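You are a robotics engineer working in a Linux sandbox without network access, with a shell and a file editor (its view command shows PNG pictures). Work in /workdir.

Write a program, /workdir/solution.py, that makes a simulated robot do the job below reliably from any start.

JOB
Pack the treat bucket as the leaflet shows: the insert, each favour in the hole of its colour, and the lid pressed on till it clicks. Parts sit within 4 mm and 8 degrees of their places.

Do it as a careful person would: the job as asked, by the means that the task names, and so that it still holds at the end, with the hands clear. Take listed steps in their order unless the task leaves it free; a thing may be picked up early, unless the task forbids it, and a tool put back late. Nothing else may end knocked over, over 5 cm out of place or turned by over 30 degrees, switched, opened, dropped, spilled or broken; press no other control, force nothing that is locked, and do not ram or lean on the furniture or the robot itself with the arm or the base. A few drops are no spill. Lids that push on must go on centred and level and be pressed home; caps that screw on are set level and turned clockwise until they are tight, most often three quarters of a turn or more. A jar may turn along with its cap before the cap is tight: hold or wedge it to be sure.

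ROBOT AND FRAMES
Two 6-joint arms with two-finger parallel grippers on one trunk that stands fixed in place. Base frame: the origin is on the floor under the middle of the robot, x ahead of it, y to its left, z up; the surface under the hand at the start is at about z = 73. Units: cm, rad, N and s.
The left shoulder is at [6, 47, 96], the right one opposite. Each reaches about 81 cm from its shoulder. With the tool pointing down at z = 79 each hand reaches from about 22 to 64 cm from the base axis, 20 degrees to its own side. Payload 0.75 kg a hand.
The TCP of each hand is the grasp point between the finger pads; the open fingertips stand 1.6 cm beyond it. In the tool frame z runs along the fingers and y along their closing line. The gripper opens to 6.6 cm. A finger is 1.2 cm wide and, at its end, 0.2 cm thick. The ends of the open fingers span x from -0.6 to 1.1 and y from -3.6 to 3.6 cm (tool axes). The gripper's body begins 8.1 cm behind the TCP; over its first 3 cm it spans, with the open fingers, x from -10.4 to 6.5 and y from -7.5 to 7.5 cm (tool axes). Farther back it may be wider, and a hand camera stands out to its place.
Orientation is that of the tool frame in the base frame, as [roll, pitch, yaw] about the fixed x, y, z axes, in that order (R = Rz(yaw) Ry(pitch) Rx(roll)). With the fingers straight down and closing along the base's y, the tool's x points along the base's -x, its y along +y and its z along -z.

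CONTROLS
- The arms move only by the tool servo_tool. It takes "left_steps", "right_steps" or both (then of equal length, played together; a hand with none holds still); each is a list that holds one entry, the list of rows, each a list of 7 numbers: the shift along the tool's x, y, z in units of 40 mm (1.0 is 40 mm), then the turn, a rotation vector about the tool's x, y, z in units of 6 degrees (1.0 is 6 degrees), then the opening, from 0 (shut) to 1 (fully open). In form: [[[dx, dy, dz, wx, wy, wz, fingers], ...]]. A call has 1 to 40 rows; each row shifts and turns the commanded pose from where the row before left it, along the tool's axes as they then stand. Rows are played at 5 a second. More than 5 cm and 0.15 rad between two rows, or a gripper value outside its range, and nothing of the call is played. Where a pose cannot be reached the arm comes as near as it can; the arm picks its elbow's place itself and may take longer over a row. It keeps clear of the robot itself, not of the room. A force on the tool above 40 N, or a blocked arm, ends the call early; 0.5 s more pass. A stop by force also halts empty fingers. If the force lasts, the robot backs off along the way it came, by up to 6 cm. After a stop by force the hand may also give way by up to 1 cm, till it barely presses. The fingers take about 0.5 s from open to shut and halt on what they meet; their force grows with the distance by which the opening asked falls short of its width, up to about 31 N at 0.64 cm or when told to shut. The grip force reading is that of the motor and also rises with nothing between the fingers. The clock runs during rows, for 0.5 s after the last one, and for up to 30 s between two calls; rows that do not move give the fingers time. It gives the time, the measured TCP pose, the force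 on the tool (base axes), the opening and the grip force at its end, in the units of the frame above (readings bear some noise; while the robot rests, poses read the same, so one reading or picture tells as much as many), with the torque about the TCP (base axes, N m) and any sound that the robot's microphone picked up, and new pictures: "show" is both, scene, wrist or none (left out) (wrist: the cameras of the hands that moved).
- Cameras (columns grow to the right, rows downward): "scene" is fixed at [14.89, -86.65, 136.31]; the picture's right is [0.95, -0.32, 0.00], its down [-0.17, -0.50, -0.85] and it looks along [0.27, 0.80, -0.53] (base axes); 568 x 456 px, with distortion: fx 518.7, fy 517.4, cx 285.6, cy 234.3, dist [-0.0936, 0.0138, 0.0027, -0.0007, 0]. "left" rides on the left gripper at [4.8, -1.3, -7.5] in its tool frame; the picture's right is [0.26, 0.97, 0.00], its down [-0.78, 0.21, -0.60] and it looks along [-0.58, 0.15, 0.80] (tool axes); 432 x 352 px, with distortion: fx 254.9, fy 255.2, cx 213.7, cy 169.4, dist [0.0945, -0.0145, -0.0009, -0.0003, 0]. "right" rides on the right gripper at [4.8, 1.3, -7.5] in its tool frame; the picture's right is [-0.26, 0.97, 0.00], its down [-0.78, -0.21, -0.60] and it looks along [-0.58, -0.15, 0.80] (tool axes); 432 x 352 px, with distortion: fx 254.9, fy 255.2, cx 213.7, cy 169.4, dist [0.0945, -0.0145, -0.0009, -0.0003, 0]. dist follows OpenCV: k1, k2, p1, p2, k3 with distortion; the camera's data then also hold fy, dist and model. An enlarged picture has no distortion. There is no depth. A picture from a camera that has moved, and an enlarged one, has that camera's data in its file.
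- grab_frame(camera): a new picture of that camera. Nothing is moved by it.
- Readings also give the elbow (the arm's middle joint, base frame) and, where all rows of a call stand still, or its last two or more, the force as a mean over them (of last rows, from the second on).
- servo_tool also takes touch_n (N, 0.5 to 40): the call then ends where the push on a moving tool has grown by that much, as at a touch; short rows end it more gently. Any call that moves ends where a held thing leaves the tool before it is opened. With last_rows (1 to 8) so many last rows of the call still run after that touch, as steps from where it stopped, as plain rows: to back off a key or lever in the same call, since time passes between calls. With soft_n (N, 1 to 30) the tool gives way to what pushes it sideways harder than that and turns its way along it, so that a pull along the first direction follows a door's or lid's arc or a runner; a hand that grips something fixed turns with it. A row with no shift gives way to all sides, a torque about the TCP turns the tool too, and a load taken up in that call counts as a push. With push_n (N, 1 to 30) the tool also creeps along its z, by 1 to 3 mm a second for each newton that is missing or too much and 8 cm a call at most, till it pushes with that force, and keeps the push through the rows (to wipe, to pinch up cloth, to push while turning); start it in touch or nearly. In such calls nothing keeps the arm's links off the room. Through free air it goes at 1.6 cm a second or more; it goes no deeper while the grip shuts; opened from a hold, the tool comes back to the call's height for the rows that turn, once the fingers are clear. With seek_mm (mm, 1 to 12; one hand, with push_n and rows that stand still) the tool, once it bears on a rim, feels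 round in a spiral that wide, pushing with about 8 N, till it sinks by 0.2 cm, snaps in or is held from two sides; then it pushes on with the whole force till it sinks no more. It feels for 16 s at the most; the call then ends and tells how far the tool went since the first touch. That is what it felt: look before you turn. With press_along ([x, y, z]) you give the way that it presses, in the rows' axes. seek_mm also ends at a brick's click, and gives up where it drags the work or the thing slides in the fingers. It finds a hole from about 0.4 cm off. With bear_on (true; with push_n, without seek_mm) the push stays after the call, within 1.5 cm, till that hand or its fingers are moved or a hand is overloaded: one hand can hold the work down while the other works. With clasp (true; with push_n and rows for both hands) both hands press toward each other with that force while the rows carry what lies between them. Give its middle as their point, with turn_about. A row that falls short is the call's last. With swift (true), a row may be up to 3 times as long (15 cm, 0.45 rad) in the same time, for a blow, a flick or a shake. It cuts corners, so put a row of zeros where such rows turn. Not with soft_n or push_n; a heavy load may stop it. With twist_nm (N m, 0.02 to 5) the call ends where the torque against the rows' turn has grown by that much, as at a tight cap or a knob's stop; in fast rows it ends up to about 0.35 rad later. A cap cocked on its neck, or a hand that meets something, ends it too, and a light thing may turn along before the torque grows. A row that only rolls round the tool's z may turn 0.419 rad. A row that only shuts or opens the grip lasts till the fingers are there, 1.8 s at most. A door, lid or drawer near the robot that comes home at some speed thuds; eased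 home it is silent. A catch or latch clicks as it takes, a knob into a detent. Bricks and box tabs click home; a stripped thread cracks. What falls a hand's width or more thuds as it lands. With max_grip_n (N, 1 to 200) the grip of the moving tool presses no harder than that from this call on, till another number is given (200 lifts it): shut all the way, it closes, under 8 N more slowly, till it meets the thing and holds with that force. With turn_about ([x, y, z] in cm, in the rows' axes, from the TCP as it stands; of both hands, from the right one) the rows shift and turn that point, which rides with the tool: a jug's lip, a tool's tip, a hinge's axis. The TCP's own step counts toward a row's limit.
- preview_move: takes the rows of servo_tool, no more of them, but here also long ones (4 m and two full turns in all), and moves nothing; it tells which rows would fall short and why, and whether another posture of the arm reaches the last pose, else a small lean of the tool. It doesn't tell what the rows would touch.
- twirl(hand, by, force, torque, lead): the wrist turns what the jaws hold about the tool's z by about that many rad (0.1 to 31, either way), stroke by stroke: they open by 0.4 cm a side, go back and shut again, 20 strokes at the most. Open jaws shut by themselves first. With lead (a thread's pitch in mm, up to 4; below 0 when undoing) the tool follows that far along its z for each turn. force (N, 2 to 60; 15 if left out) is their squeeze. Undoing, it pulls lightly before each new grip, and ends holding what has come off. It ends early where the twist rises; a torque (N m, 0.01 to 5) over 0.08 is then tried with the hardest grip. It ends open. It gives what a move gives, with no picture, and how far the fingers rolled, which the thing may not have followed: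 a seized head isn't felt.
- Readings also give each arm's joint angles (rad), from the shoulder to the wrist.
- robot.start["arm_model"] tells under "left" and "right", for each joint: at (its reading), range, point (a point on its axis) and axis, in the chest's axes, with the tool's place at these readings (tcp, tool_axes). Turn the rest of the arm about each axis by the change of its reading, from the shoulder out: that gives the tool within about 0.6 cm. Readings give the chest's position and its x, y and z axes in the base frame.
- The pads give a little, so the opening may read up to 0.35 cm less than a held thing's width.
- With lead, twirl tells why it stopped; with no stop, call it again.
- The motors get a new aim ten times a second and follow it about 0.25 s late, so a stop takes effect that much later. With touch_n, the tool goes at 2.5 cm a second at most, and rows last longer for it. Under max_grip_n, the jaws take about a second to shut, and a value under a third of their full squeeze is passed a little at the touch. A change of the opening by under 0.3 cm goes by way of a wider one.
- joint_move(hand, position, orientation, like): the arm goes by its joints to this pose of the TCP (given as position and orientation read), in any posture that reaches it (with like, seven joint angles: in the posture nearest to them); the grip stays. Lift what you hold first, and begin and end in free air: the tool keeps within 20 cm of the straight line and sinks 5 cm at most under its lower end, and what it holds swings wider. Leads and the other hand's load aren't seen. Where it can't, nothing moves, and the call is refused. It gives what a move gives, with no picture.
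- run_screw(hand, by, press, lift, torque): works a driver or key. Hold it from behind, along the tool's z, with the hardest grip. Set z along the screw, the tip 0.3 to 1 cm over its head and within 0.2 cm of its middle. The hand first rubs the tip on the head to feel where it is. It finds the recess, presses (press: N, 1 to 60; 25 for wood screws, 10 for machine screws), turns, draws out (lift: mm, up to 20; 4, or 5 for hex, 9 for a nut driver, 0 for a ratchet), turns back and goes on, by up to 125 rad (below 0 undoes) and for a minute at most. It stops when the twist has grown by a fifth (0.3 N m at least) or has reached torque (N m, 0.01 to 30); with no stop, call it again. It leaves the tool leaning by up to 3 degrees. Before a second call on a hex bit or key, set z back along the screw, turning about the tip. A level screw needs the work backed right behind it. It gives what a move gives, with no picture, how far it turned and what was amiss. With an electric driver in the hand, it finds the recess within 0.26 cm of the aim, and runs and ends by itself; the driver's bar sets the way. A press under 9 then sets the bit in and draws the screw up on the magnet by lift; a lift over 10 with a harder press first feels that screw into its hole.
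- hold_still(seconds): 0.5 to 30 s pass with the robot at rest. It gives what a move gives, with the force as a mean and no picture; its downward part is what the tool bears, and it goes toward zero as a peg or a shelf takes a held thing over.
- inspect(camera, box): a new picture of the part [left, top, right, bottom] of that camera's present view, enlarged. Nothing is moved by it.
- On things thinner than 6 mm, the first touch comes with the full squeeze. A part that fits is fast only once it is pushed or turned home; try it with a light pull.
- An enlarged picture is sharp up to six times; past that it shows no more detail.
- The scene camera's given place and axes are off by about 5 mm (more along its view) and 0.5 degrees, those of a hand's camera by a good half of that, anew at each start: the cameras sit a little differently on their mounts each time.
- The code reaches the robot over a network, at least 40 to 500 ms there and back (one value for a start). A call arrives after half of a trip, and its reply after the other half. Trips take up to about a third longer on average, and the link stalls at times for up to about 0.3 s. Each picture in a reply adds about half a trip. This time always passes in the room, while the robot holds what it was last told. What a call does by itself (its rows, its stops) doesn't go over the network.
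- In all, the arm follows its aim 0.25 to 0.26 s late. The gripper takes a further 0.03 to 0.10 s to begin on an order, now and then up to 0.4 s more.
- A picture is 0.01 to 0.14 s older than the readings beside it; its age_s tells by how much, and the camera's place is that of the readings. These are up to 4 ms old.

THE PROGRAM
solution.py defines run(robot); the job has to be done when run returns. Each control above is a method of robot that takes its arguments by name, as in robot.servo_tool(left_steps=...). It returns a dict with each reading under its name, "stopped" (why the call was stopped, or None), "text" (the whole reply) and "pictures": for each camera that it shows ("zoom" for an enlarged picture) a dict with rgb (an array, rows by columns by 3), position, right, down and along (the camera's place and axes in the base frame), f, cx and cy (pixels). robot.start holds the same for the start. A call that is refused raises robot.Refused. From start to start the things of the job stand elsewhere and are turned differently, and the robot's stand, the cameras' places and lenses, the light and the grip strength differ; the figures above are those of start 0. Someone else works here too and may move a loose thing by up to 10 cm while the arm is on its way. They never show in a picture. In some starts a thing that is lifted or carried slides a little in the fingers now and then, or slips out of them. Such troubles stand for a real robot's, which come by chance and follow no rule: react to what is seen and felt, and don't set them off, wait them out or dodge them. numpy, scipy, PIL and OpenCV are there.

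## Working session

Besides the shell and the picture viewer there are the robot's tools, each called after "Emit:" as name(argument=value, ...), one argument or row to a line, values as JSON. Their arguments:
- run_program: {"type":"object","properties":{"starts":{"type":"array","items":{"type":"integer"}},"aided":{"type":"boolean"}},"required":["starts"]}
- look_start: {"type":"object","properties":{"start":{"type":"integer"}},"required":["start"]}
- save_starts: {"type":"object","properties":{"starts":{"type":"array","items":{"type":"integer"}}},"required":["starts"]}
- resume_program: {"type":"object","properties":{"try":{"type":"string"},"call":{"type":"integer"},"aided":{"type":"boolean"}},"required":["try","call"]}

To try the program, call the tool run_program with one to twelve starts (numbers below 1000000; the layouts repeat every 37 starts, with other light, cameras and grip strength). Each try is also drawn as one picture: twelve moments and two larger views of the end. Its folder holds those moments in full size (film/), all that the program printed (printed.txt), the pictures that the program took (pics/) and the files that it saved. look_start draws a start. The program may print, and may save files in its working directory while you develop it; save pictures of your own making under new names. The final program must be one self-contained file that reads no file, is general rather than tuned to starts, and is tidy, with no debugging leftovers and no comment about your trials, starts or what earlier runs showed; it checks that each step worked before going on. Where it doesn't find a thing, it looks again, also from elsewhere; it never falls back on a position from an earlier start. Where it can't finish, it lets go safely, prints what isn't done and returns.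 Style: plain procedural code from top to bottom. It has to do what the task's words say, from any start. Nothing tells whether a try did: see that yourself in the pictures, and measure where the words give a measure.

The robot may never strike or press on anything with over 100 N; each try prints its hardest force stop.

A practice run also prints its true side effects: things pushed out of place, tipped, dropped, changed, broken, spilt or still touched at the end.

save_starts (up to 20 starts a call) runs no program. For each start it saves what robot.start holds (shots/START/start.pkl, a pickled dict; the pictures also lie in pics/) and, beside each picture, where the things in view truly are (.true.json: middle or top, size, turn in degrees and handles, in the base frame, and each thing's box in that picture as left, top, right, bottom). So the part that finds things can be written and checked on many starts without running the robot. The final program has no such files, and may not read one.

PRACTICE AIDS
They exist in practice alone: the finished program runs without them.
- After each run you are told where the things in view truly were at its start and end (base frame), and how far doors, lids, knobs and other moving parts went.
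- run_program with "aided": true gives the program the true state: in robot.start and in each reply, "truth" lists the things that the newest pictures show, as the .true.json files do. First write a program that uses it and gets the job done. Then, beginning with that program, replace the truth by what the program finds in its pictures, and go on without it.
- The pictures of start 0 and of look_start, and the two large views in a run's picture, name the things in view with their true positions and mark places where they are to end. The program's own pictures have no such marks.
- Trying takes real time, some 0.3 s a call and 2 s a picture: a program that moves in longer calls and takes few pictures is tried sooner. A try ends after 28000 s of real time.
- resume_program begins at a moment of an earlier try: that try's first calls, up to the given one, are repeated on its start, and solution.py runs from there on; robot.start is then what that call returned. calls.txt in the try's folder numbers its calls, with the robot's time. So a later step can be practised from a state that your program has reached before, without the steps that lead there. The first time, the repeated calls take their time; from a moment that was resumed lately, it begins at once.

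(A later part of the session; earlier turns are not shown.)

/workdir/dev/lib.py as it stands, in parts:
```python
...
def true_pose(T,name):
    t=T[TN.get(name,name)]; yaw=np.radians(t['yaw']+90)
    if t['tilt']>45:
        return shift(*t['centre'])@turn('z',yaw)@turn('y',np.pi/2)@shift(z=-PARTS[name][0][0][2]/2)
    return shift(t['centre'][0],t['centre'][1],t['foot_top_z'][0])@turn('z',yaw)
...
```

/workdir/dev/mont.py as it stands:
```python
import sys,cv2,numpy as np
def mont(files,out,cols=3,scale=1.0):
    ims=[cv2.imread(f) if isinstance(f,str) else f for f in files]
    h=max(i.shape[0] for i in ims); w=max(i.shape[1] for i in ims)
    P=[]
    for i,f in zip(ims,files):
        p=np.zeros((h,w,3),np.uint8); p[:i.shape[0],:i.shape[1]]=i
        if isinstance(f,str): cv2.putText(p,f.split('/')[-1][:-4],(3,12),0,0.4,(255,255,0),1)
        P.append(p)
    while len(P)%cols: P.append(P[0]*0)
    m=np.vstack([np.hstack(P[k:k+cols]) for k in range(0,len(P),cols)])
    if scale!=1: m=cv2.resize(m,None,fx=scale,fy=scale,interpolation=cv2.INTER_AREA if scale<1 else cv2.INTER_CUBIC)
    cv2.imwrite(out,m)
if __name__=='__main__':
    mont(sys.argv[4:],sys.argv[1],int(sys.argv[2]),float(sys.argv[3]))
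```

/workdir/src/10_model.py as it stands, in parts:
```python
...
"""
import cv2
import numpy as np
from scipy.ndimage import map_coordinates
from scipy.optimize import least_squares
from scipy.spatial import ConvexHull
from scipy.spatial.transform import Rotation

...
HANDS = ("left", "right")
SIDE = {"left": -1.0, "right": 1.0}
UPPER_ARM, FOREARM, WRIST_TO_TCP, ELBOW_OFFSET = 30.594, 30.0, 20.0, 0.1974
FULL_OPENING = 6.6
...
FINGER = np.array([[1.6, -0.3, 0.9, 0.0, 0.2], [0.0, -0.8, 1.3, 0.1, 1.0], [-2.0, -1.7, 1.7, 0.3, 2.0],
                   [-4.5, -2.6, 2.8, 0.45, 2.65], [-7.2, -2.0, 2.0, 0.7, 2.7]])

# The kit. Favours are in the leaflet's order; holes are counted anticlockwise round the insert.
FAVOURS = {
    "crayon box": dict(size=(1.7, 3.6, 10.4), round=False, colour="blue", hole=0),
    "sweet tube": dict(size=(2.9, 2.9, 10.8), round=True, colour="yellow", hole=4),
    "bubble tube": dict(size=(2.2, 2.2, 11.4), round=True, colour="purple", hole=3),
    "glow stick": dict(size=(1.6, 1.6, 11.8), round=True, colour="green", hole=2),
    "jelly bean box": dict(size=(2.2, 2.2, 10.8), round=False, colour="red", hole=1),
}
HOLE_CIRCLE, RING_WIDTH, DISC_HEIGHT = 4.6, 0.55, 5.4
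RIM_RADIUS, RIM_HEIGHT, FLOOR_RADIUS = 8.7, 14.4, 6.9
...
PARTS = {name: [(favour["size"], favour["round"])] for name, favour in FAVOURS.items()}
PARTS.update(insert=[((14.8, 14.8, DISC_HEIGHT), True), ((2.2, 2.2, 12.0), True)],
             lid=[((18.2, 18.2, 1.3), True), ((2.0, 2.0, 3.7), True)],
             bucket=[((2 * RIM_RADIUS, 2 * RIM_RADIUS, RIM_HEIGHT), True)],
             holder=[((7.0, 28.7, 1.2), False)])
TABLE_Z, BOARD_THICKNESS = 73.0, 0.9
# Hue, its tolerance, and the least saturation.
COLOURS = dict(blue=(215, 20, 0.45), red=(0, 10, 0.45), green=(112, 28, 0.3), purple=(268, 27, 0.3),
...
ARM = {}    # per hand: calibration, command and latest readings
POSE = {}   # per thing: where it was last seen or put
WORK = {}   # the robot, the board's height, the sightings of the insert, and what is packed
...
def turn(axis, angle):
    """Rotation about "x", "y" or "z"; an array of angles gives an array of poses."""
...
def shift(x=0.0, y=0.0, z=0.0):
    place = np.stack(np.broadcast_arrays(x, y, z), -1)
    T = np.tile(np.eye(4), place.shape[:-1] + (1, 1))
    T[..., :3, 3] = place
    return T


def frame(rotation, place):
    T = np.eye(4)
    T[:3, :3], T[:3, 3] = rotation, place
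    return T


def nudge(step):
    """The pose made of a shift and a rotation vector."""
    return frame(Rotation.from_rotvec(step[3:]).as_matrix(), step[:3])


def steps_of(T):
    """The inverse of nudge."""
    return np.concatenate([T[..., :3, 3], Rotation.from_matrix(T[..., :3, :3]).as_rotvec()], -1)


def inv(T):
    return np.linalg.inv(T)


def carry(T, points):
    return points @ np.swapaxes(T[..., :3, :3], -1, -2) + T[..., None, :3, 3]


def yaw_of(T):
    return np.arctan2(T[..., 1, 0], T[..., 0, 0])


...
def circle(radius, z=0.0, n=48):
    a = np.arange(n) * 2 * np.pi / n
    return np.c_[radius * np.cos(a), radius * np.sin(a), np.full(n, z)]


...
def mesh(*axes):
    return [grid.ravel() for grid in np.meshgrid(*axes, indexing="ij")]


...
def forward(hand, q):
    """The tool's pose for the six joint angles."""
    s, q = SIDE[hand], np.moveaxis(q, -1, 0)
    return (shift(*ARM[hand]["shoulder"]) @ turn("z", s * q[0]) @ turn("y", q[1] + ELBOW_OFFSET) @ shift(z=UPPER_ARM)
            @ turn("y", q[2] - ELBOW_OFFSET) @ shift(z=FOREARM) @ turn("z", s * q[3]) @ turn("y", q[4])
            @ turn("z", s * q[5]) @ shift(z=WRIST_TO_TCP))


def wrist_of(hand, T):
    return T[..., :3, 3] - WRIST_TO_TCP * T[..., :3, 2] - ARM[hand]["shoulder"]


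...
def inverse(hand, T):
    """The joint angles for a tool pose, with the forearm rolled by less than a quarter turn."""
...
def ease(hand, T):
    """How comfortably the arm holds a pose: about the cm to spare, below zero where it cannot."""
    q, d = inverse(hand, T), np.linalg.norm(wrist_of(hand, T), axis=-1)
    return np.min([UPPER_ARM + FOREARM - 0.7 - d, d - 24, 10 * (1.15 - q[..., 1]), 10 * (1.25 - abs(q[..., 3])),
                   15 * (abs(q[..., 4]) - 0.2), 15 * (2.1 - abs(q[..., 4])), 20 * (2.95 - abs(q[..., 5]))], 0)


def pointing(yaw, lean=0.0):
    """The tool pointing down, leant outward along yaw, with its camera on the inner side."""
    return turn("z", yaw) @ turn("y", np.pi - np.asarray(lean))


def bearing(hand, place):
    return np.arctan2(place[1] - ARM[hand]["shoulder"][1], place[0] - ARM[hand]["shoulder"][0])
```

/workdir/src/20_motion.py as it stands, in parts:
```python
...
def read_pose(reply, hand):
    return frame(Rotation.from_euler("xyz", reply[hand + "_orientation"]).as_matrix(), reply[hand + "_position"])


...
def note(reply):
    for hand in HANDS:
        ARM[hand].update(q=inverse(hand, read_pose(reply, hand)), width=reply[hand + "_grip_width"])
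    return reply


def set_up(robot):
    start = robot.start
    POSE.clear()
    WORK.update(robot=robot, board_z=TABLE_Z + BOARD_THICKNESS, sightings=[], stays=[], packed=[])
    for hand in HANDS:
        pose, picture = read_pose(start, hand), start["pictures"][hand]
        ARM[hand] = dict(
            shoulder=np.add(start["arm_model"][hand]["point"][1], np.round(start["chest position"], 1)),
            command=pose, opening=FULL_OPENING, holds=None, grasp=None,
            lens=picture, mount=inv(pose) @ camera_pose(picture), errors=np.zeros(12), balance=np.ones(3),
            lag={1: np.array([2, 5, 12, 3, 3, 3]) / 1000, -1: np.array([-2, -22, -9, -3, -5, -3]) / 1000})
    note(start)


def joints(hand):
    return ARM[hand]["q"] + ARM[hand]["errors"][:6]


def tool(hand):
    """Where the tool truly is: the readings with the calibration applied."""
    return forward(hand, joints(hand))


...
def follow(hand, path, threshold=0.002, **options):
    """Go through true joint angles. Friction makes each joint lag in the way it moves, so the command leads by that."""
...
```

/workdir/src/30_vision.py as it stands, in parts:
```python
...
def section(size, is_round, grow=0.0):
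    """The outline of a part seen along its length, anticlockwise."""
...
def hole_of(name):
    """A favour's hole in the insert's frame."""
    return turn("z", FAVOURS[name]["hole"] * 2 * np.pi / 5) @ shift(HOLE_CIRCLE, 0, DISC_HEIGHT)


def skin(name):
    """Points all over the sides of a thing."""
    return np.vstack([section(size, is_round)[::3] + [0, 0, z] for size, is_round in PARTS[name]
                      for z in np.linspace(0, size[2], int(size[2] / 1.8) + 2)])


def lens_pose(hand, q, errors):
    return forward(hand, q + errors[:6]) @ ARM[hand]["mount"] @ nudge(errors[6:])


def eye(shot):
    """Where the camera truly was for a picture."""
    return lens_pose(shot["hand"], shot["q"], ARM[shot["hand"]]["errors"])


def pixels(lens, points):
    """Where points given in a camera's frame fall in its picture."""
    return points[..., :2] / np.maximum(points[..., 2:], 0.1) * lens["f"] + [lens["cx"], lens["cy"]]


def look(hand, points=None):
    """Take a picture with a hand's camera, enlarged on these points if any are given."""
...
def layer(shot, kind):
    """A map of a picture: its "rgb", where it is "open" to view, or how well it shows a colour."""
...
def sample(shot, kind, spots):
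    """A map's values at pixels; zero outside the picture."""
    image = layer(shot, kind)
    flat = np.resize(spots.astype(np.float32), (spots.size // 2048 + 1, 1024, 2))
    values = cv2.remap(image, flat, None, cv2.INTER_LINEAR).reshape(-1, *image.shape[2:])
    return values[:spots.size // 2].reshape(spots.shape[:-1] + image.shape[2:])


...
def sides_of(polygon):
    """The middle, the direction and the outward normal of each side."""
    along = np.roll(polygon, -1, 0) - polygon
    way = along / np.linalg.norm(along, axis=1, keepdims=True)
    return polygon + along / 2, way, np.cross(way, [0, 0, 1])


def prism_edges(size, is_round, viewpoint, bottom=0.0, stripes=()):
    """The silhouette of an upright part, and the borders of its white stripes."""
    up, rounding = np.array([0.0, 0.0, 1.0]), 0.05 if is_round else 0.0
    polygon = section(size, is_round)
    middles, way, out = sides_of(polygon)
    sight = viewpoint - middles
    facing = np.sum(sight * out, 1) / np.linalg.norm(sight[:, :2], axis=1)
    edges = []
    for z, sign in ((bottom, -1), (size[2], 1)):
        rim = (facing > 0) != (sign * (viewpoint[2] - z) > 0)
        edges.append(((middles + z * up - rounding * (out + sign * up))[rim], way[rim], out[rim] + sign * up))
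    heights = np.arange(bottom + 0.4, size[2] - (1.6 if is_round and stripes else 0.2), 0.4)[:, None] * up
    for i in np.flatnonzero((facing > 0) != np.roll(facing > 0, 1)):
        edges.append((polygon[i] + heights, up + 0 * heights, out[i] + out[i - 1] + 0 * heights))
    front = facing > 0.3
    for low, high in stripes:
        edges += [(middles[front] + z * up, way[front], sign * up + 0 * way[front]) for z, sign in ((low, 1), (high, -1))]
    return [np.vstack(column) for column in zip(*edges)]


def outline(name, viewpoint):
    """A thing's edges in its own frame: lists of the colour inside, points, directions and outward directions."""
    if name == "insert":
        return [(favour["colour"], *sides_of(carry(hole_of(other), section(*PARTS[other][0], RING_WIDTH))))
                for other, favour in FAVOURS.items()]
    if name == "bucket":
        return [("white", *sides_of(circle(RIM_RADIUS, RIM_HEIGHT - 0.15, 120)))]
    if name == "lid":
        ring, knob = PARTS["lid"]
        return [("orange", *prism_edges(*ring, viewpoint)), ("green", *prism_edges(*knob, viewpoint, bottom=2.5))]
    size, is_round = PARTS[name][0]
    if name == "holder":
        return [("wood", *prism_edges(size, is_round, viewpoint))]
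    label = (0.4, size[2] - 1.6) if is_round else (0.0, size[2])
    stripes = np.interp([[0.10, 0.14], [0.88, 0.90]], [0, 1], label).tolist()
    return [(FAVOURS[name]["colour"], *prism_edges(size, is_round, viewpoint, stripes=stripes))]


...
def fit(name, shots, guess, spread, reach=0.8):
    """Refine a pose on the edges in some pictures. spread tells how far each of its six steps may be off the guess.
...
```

```bash
cd /workdir && python - <<'E'
s=open('src/10_model.py').read()
s=s.replace('lid=[((18.2, 18.2, 1.3), True), ((2.0, 2.0, 3.7), True)]','lid=[((18.2, 18.2, 0.9), True), ((2.05, 2.05, 3.7), True)]')
s=s.replace('size=(1.7, 3.6, 10.4)','size=(1.65, 3.55, 10.4)').replace('size=(2.2, 2.2, 10.8)','size=(2.15, 2.15, 10.8)')
s=s.replace('HOLE_CIRCLE, RING_WIDTH, DISC_HEIGHT = 4.6, 0.55, 5.4','HOLE_CIRCLE, RING_WIDTH, DISC_HEIGHT = 4.6, 0.55, 5.5')
s=s.replace('TABLE_Z, BOARD_THICKNESS = 73.0, 0.9\n','''TABLE_Z, BOARD_SIZE, LEAFLET_SIZE = 73.0, (58.0, 86.0, 0.9), (19.3, 42.0, 26.5)
BOARD_FROM_HOLDER, LEAFLET_FROM_HOLDER, LEAFLET_LEAN = (-2.5, -27.1), (15.9, -27.1), 0.42
''')
s=s.replace('import cv2\nimport numpy as np\nfrom scipy.ndimage import map_coordinates\n','import itertools\n\nimport cv2\nimport numpy as np\n').replace('from scipy.spatial import ConvexHull\n','')
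s=s.replace('# The kit.','''# Balls (x, y, z, radius) that cover the gripper's body: rail, camera, side mount and wrist.
BODY = np.array([[x, y, -8.6, 1.6] for x in (-1.3, 1.3) for y in np.linspace(-6.3, 6.3, 7)]
                + [[5.1, -1.3, -7.9, 1.4], [5.1, 1.3, -7.9, 1.4], [4.0, 0, -10.5, 2.2], [-9.2, 0, -11.2, 3.3],
                   [-5.5, 0, -11.2, 3.0], [-1.3, 0, -11, 3.6], [0, 0, -15, 3.8], [0, 0, -19, 3.8], [0, 0, -23, 3.8]])

# The kit.''')
open('src/10_model.py','w').write(s)
s=open('src/20_motion.py').read()
s=s.replace('TABLE_Z + BOARD_THICKNESS','TABLE_Z + BOARD_SIZE[2]')
open('src/20_motion.py','w').write(s)
s=open('src/30_vision.py').read()
s=s.replace('''    front = facing > 0.3
''','''    front = (facing > 0.3) & (abs(out[:, 1]) * size[1] < 1.1 * size[0])     # narrow faces are plain
''')
s=s.replace('''        return [("orange", *prism_edges(*ring, viewpoint)), ("green", *prism_edges(*knob, viewpoint, bottom=2.5))]
''','''        middles, way, out = sides_of(circle(ring[0][0] / 2 - 0.65, ring[0][2], 60))
        return [("orange", *prism_edges(*ring, viewpoint)), ("orange", middles, way, -out),
                ("green", *prism_edges(*knob, viewpoint, bottom=ring[0][2]))]
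''').replace('[[0.10, 0.14], [0.88, 0.90]]','[[0.099, 0.144], [0.877, 0.902]]')
open('src/30_vision.py','w').write(s)
E
cat > src/35_find.py <<'E'


# ---------------------------------------------------------------- finding things

def probes(name):
    """Where a thing shows which colour (weight above zero) or does not: lists of colour, weight and points."""
    if name == "insert":
        return [(favour["colour"], 0.2, carry(hole_of(other), section(*PARTS[other][0], RING_WIDTH / 2)[::3]))
                for other, favour in FAVOURS.items()]
    if name == "bucket":
        return [("white", 1, circle(RIM_RADIUS - 0.6, RIM_HEIGHT, 24)), ("white", -1, circle(RIM_RADIUS + 0.8, RIM_HEIGHT, 24))]
    size, is_round = PARTS[name][0]
    if name == "lid":
        return [("orange", 0.7, circle(size[0] / 2 - 0.3, size[2], 24)), ("orange", -0.7, circle(size[0] / 2 - 2, size[2], 12)),
                ("mat", 0.15, circle(size[0] / 2 + 2, 0, 12)), ("green", 0.15, circle(0.3, 2.5, 3))]
    if name == "holder":
        return [("wood", 1, section(size, False, -0.7) + [0, 0, size[2]]), ("wood", -1, section(size, False, 1.2))]
    colour, radius = FAVOURS[name]["colour"], size[0] / 2
    core = np.vstack([circle(0.5 * radius, z, 3) for z in np.linspace(0.6, size[2] - 0.3, 8)])
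    around = np.vstack([circle(size[1] / 2 + 1.5, z, 6) for z in np.linspace(-1, size[2] + 1, 4)])
    return [(colour, 1.3, core), (colour, -0.8, around)]


def likeness(shots, pattern, places, turned):
    """How well the pictures show a pattern of probes, turned one way, at each of these places."""
    total = np.zeros(len(places))
    for colour, weight, points in pattern:
        points, shown, hits = places[:, None] + carry(turned, points), 0, 0
        for shot in shots:
            spots = pixels(shot, carry(inv(eye(shot)), points))
            in_view = sample(shot, "open", spots)
            shown, hits = shown + in_view.mean(1), hits + (in_view * sample(shot, colour, spots)).mean(1)
        total += weight * hits / np.maximum(shown, 0.8)
    return total


def search(name, shots, places, turns):
    """The likeliest poses among all these places and turns, as (likeness, pose)."""
    pattern, found = probes(name), []
    first = [(pattern[0][0], 1, pattern[0][2][::7])]
    for turned in turns:
        kept = places[np.argsort(-likeness(shots, first, places, turned))[:1200]]
        scores = likeness(shots, pattern, kept, turned)
        found += [(scores[i], shift(*kept[i]) @ turned) for i in np.argsort(-scores)[:150]]
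    return found


def ring_pairs(shot):
    """Poses of the insert that put two of its rings on two patches of their colours, as (likeness, pose)."""
    camera, patches, found = eye(shot), [], []
    drop = WORK["board_z"] + DISC_HEIGHT - camera[2, 3]
    for name, favour in FAVOURS.items():
        mask = (layer(shot, favour["colour"]) > 0.4).astype(np.uint8)
        for x, y, w, h, area in cv2.connectedComponentsWithStats(mask)[2][1:]:
            ray = camera[:3, :3] @ [(x + w / 2 - shot["cx"]) / shot["f"], (y + h / 2 - shot["cy"]) / shot["f"], 1]
            if area > 15 and 1.5 < max(w, h) / shot["f"] * drop / ray[2] < 7:
                patches.append((complex(*hole_of(name)[:2, 3]), complex(*ray[:2]) * drop / ray[2]))
    for (a, p), (b, q) in itertools.combinations(patches, 2):
        if a != b and 0.78 < abs((q - p) / (b - a)) < 1.25:
            scale, yaw = abs((q - p) / (b - a)), np.angle((q - p) / (b - a))
            middle = p / scale - a * np.exp(1j * yaw)
            place = camera[:3, 3] + [middle.real, middle.imag, drop / scale - DISC_HEIGHT]
            found.append((likeness([shot], probes("insert"), place[None], turn("z", yaw))[0], shift(*place) @ turn("z", yaw)))
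    return found


def stands(pose):
    return pose[2, 2] > 0.97


def leeway(name, pose, slack=1.5):
    """How far a thing at rest may be from a guess of its pose: its foot by slack, little in height and tilt."""
    spin = 1e-3 if PARTS[name][0][1] and name != "insert" else 0.3
    return np.array([slack, slack, 0.15, 0.015, 0.015, spin] if stands(pose) else [slack, slack, slack, 0.15, 0.15, spin])


def best_fit(name, shots, guesses, variants, spread=None, count=5):
    """Fit the likeliest distinct guesses, each in some variants. Gives the pose with most support, and that support."""
    tried, results = [], [(None, 0.0)]
    for score, pose in sorted(guesses, key=lambda guess: -guess[0]):
        ends = carry(pose, np.array([[0, 0, 0], [3, 0, 10]]))
        if score > 0.25 and len(tried) < count and all(np.abs(ends - other).max() > 1.2 for other in tried):
            tried.append(ends)
            results += [fit(name, shots, pose @ variant, leeway(name, pose) if spread is None else spread, 1.0)[:2]
                        for variant in variants]
    return max(results, key=lambda result: result[1])


def locate(name, shots):
    """Search pictures for a thing, standing or else lying. Gives its pose or None."""
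    x, y = mesh(np.arange(14, 76, 0.6), np.arange(-64, 60, 0.6))
    places, same = np.c_[x, y, np.full(len(x), WORK["board_z"])], [np.eye(4)]
    if name == "insert":
        pose, support = best_fit(name, shots, sum(map(ring_pairs, shots), []), same, [1.5, 1.5, 3, 0.1, 0.1, 0.2])
    elif name == "holder":
        pose, support = best_fit(name, shots, search(name, shots, places[::2], turn("z", np.arange(-0.48, 0.5, 0.06))), same)
    else:
        size, is_round = PARTS[name][0]
        faces = same if is_round else turn("z", np.arange(6) * np.pi / (12 if size[0] == size[1] else 6))
        pose, support = best_fit(name, shots, search(name, shots, places, same), faces)
        if name in FAVOURS and support < 0.6:
            lying = turn("z", np.arange(16) * np.pi / 16) @ turn("y", np.pi / 2) @ shift(z=-size[2] / 2)
            ends = [np.eye(4), shift(z=size[2]) @ turn("x", np.pi)]
            sides = ends + [end @ turn("z", np.pi / 2) for end in ends if size[0] != size[1]]
            other = best_fit(name, shots, search(name, shots, places + [0, 0, size[0] / 2 - 0.4], lying), sides)
            pose, support = max((pose, support), other, key=lambda result: result[1])
    dbg('locate', name, None if pose is None else pose[:3, 3], None if pose is None else pose[:3, 2], float(support))
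    return pose if support > 0.35 else None


# ---------------------------------------------------------------- calibrating

def add_sighting(shot, pose, doubt):
    """Note where a camera has the insert. Sightings of one stay share the insert's place."""
    WORK["sightings"].append((shot["hand"], shot["q"], inv(eye(shot)) @ pose, len(WORK["stays"]) - 1,
                              np.hypot(doubt, [0.02, 0.02, 0.03, 0.001, 0.001, 0.001])))


def calibrate():
    """Fit both arms' joint offsets and camera mounts, the board's height and the insert's places to the sightings.
    Gives the misfit of each sighting, in units of its uncertainty."""
    hands, angles, seen, stays, doubts = (np.array(column) for column in zip(*WORK["sightings"]))
    usual = np.tile([0.04] * 6 + [0.3, 0.3, 0.5] + [0.005] * 3, 2)

    def misfits(x):
        places, cameras = x[25:].reshape(-1, 4)[stays], np.zeros_like(seen)
        for hand, errors in zip(HANDS, x[:24].reshape(2, 12)):
            cameras[hands == hand] = lens_pose(hand, angles[hands == hand], errors)
        insert = shift(places[:, 0], places[:, 1], x[24] + places[:, 3]) @ turn("z", places[:, 2])
        return steps_of(inv(insert) @ cameras @ seen) / doubts

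    def residuals(x):
        return np.r_[misfits(x).ravel(), x[:24] / usual, (x[24] - TABLE_Z - BOARD_SIZE[2]) / 0.3,
                     (x[25:].reshape(-1, 4)[:, 3]) / [stay[4] for stay in WORK["stays"]]]

    x = np.r_[ARM["left"]["errors"], ARM["right"]["errors"], WORK["board_z"], np.ravel([stay[:4] for stay in WORK["stays"]])]
    x = least_squares(residuals, x, loss="soft_l1", f_scale=2, x_scale="jac", max_nfev=40).x
    ARM["left"]["errors"], ARM["right"]["errors"], WORK["board_z"] = x[:12], x[12:24], x[24]
    for stay, place in zip(WORK["stays"], x[25:].reshape(-1, 4)):
        stay[:4] = place
    x, y, yaw, height, _ = WORK["stays"][-1]
    POSE["insert"] = shift(x, y, WORK["board_z"] + height) @ turn("z", yaw)
    return misfits(np.r_[ARM["left"]["errors"], ARM["right"]["errors"], WORK["board_z"], np.ravel([stay[:4] for stay in WORK["stays"]])])
E
cat > src/40_plan.py <<'E'


# ---------------------------------------------------------------- keeping clear

def gap_to_part(points, size, is_round):
    """The distance from points to an upright part; below zero inside it."""
    x, y, z = np.moveaxis(points, -1, 0)
    beyond = np.stack(([np.hypot(x, y) - size[0] / 2] if is_round else [abs(x) - size[0] / 2, abs(y) - size[1] / 2])
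                      + [abs(z - size[2] / 2) - size[2] / 2])
    return np.linalg.norm(np.maximum(beyond, 0), axis=0) + np.minimum(beyond.max(0), 0)


def gap_to_thing(points, name, parts=slice(None)):
    points = carry(inv(POSE[name]), points)
    if name == "bucket":
        radius, z = np.hypot(points[..., 0], points[..., 1]), points[..., 2]
        wall = np.interp(z, [0, RIM_HEIGHT], [FLOOR_RADIUS, RIM_RADIUS - 0.15])
        return np.hypot(radius - wall, np.maximum(z - RIM_HEIGHT + 0.15, 0)) - 0.15
    return np.min([np.full(points.shape[:-1], 99.0)] + [gap_to_part(points, *part) for part in PARTS[name][parts]], 0)


def gap_to_room(points):
    """The distance to the table, the board, the leaflet and the robot's stand. Until the board is found, anything
    may stand on the table."""
    x, z = points[..., 0], points[..., 2]
    stand = np.maximum(x - 15, z - TABLE_Z - 14)
    if "holder" not in POSE:
        return np.min([stand, z - TABLE_Z - 17, np.maximum(55 - x, z - TABLE_Z - 30)], 0)
    board = carry(inv(POSE["holder"] @ shift(*BOARD_FROM_HOLDER, -BOARD_SIZE[2])), points)
    leaflet = carry(inv(POSE["holder"] @ shift(*LEAFLET_FROM_HOLDER)), points)
    before = leaflet[..., 2] * np.sin(LEAFLET_LEAN) - (leaflet[..., 0] + LEAFLET_SIZE[0] / 2) * np.cos(LEAFLET_LEAN)
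    return np.min([stand, board[..., 2], gap_to_part(board, BOARD_SIZE, False),
                   np.maximum(gap_to_part(leaflet, LEAFLET_SIZE, False), before) - 0.7], 0)


def gripper_gap(poses, opening, gripped=None):
    """How far the gripper stays from everything at each pose, the part that it grips aside."""
    z = np.linspace(FINGER[-1, 0], FINGER[0, 0], 10)
    x0, x1, y0, y1 = (np.interp(z, FINGER[::-1, 0], column) for column in FINGER[::-1, 1:].T)
    balls = np.vstack([BODY] + [np.c_[x, side * (opening / 2 + y), z, 0 * z]
                                for x in (x0, (x0 + x1) / 2, x1) for y in (y0, y1) for side in (1, -1)])
    points = carry(poses, balls[:, :3])
    gaps = [gap_to_thing(points, name, slice(-1 if name == gripped else None)) for name in POSE]
    return (np.min([gap_to_room(points), *gaps], 0) - balls[:, 3]).min(-1)


def thing_gap(name, poses, ignore=()):
    """How far a thing would stay from the other things at each pose."""
    points = carry(poses, skin(name))
    return np.min([gap_to_room(points)] * ("room" not in ignore) + [np.full(points.shape[:-1], 99.0)]
                  + [gap_to_thing(points, other) for other in POSE if other != name and other not in ignore], 0).min(-1)


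def path_gap(hand, path):
    arm, poses = ARM[hand], forward(hand, path)
    gaps = gripper_gap(poses, max(arm["opening"], arm["width"]), arm["holds"])
    return np.minimum(gaps, thing_gap(arm["holds"], poses @ arm["grasp"])) if arm["holds"] else gaps


def lowest_point(hand):
    """The fingertips or the foot of what they hold, in the tool frame."""
    return ARM[hand]["grasp"][:3, 3] if ARM[hand]["holds"] else np.array([0, 0, FINGER[0, 0]])


def rise(hand, pose, heights):
    """Joint angles that take the lowest point straight up from a pose, the tool leaning as its reach demands."""
    tip = carry(pose, lowest_point(hand)[None])[0]
    about = shift(*tip) @ turn("z", bearing(hand, pose[:3, 3] - WRIST_TO_TCP * pose[:3, 2]))
    leans = about @ turn("y", -np.arange(0, 0.9, 0.01)) @ inv(about) @ pose
    choices = shift(z=heights)[:, None] @ leans
    reach = np.linalg.norm(wrist_of(hand, choices), axis=-1)
    most = max(UPPER_ARM + FOREARM - 1.0, np.linalg.norm(wrist_of(hand, pose)) + 0.01)
    q = inverse(hand, choices[np.arange(len(heights)), np.argmin(np.maximum(reach, most), 1)])
    last = inverse(hand, pose)
    for row in q:       # past a straight wrist, the same pose is nearer with the forearm rolled the other way
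        other = row * [1, 1, 1, 1, -1, 1] - np.pi * np.sign(row) * [0, 0, 0, 1, 0, 1]
        last = row[:] = min(row, other, key=lambda angles: abs(angles - last).sum())
    return q


def route(hand, goal):
    """The lowest way up, across and down to a pose that keeps well clear. Gives its joint angles, or None."""
    start, best = tool(hand), (-0.3, None)
    tips = carry(np.array([start, goal]), lowest_point(hand)[None])[:, 0, 2]
    for level in np.r_[-np.inf, np.arange(tips.min() + 3, TABLE_Z + 40, 2.5)]:
        up, down = (rise(hand, pose, np.linspace(0, height, int(height / 1.2) + 2))
                    for pose, height in zip((start, goal), np.maximum(level - tips, 0)))
        n = int(np.max(abs(down[-1] - up[-1]) / [0.03, 0.03, 0.04, 0.07, 0.06, 0.09])) + 2
        path = np.vstack([up, np.linspace(up[-1], down[-1], n), down[::-1]])
        gaps = path_gap(hand, path)
        tips_on_way = carry(forward(hand, path), lowest_point(hand)[None])[:, 0]
        wanted = np.full(len(path), 2.0)
        for end in (0, -1):     # near its ends the way need only be as free as they are
            aside = np.linalg.norm((tips_on_way - tips_on_way[end])[:, :2], axis=1) + 5 * abs(path - path[end])[:, 5]
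            wanted = np.minimum(wanted, min(gaps[end] - 0.1, 0.15) + 0.5 * aside)
        spare = np.min(gaps - wanted) - 9 * (abs(path[:, 3:]).max() > 3.0)
        if spare >= 0:
            return path
        best = max(best, (spare, path), key=lambda choice: choice[0])
    return best[1]


def travel(hand, goal):
    """Take the tool to a pose, gently at both ends. Tells whether it got there."""
    path = route(hand, goal)
    if path is None:
        dbg('NO ROUTE', hand, goal[:3, 3])
        return False
    marks = carry(forward(hand, path), np.array([lowest_point(hand), [0, 0, -WRIST_TO_TCP], [15, 0, -10], [0, 15, -10]]))
    lengths = np.linalg.norm(np.diff(marks, axis=0), axis=-1).max(1) + 1e-9
    gone = np.r_[0, np.cumsum(lengths)]
    pace = np.clip(0.8 + 0.5 * np.minimum(gone, gone[-1] - gone), 0, 3.5)
    pace = np.minimum(pace, 1.0 + 0.8 * np.maximum(path_gap(hand, path), 0))
    rows = np.r_[0, np.cumsum(lengths / pace[1:])]
    times = np.linspace(0, rows[-1], int(rows[-1]) + 2)[1:]
    stopped, *_ = follow(hand, np.stack([np.interp(times, rows, column) for column in path.T], 1))
    return not stopped


def park(hand):
    """Draw a hand back to its own side."""
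    x, y, z = ARM[hand]["shoulder"]
    goal = shift(x + 24, y + 3 * SIDE[hand], z + 10) @ pointing(0.1 * SIDE[hand])
    return np.linalg.norm((tool(hand) - goal)[:3, 3]) < 8 or travel(hand, goal)


def other_hand(hand):
    return HANDS[hand == "left"]


# ---------------------------------------------------------------- looking round

def survey(hand, heights=(0,)):
    """Pictures of a hand's half of the table from several places."""
    shots = []
    park(other_hand(hand))
    for height, (radius, turned, lean) in itertools.product(heights, [(25, 0.1, -0.1), (42, 0.15, 0.1), (46, 0.8, 0.15), (33, 1.05, -0.1)]):
        yaw = SIDE[hand] * turned
        goal = shift(*ARM[hand]["shoulder"]) @ turn("z", yaw) @ shift(radius, 0, 14 + height) @ pointing(0, lean)
        if travel(hand, goal):
            shots.append(look(hand))
    return shots


def views_of(hand, points, distances, count=1500):
    """Random poses in which a hand can stand and has all these points in its picture, clear of its fingers."""
    arm, middle, draw = ARM[hand], points.mean(0), WORK["dice"].uniform
    turns = (pointing(bearing(hand, middle) + draw(-0.6, 0.6, count), draw(-0.3, 0.8, count)) @ turn("z", draw(-1.8, 1.8, count)))
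    rays = np.c_[draw(-0.15, 0.15, count), draw(-0.4, 0.0, count), np.ones(count)]
    ahead = carry(arm["mount"], rays / np.linalg.norm(rays, axis=1, keepdims=True) * draw(*distances, (count, 1)))
    poses = shift(*(middle - carry(turns, ahead[:, None])[:, 0]).T) @ turns
    poses = poses[(ease(hand, poses) > 1.5) & (inverse(hand, poses)[:, 4] > 0.3)]
    blank = dict(arm["lens"], hand=hand, width=arm["width"], maps={})
    poses = poses[sample(blank, "open", pixels(blank, carry(inv(poses @ arm["mount"]), points))).mean(1) > 0.95]
    return poses[gripper_gap(poses, FULL_OPENING) > 3]


def calibrate_on_insert(hand):
    """Sight the insert from unlike poses. Tells whether enough sightings were had."""
    park(other_hand(hand))
    taken, used = 0, [joints(hand)]
    for _ in range(10):
        disc = carry(POSE["insert"], circle(6.8, DISC_HEIGHT, 12))
        poses = views_of(hand, disc, (24, 40))
        if not len(poses):
            break
        angles = inverse(hand, poses)
        apart = np.linalg.norm((angles[:, None] - used) * [2, 1.5, 1, 1, 1, 0.7], axis=-1).min(1)
        used.append(angles[np.argmax(apart)])
        if not travel(hand, poses[np.argmax(apart)]):
            continue
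        shot = look(hand, carry(POSE["insert"], circle(8.0 if taken > 1 else 11.0, DISC_HEIGHT, 12)))
        pose = locate("insert", [shot])
        if pose is not None:
            pose, support, doubt = fit("insert", [shot], pose, [1, 1, 3, 0.1, 0.1, 0.1], 0.4)
            if support > 0.5:
                add_sighting(shot, pose, doubt)
                m = calibrate()
                dbg('calib', hand, float(support), np.sqrt((m ** 2).mean(1)), POSE['insert'][:3, 3])
                taken += 1
        if taken == 7:
            break
    return taken >= 5
E
sed -i 's/packed=\[\])/packed=[],\n                dice=np.random.default_rng(0))/' src/20_motion.py
cat > dev/exp4.py <<'E'
def run(robot):
    set_up(robot)
    shots = survey("right") + survey("left")
    for shot in shots[::-1]:
        pose = locate("insert", [shot])
        if pose is not None: break
    POSE["insert"] = pose
    WORK["stays"].append([pose[0,3], pose[1,3], yaw_of(pose), 0, 0.01])
    for hand in HANDS: calibrate_on_insert(hand)
    for h in HANDS: dbg(h, np.degrees(ARM[h]['errors'][:6]), ARM[h]['errors'][6:9], np.degrees(ARM[h]['errors'][9:]), WORK['board_z'])
    for name in ["holder", "bucket", "lid", *FAVOURS]:
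        pose = locate(name, shots)
        if pose is not None: POSE[name] = pose
    park("right")
E
cat > dev/fake.py <<'E'
# kinematic stand-in for the robot, for planner tests
from lib import *
import lib
def dbg(*a): print(*a)
lib.dbg=dbg
class Fake:
    class Refused(Exception): pass
    def __init__(s,n):
        s.start=pickle.load(open(f'/workdir/shots/{n}/start.pkl','rb')); s.T={h:read_pose(s.start,h) for h in HANDS}; s.w={h:6.6 for h in HANDS}; s.rows=0; s.calls=0
        s.truth={t['name']:t for t in json.load(open(glob.glob(f'/workdir/shots/{n}/pics/*scene*.true.json')[0]))['things']}
    def reply(s):
        r=dict(stopped=None,text='')
        for h in HANDS: r.update({h+'_position':s.T[h][:3,3].tolist(),h+'_orientation':Rotation.from_matrix(s.T[h][:3,:3]).as_euler('xyz'),h+'_grip_width':s.w[h]})
        return r
    def servo_tool(s,**k):
        s.calls+=1
        for h in HANDS:
            for row in k.get(h+'_steps',[[]])[0]:
                s.T[h]=s.T[h]@nudge(np.r_[np.array(row[:3])*4,np.radians(np.array(row[3:6])*6)]); s.w[h]=row[6]*6.6; s.rows+=1
        return s.reply()
    def inspect(s,camera,box):
        C=s.T[camera]@ARM[camera]['mount']
        return dict(pictures=dict(zoom=dict(rgb=np.zeros((349,432,3),np.uint8),f=255,cx=214,cy=169,position=C[:3,3],right=C[:3,0],down=C[:3,1],along=C[:3,2])))
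E
cat > dev/t4.py <<'E'
from fake import *
for n in (0,17,28):
    r=Fake(n); set_up(r); t=time.time()
    S=survey('right')+survey('left'); print(len(S),r.rows,r.calls,time.time()-t)
    POSE['insert']=true_pose(r.truth,'insert')
    for h in HANDS:
        p=views_of(h,carry(POSE["insert"], circle(6.8, DISC_HEIGHT, 12)),(24,40)); print(h,len(p),inverse(h,p).std(0))
E
python dev/t4.py
```

```text
8 101 10 0.05637788772583008
left 656 [0.26 0.3  0.42 0.21 0.32 1.26]
right 257 [0.2  0.18 0.33 0.3  0.28 1.19]
8 99 10 0.05608534812927246
left 699 [0.3  0.3  0.39 0.19 0.29 1.32]
right 174 [0.19 0.15 0.29 0.31 0.24 1.11]
8 102 10 0.05635571479797363
left 719 [0.33 0.31 0.38 0.18 0.27 1.36]
right 140 [0.19 0.14 0.26 0.31 0.23 1.07]
```

```bash
cd /workdir && cat > build.sh <<'E'
#!/bin/bash
cd /workdir && cat src/*.py "$@" dev/logwrap.py > solution.py && python -m py_compile solution.py && wc -l solution.py
E
chmod +x build.sh && ./build.sh dev/exp4.py
```

```text
873 solution.py
```

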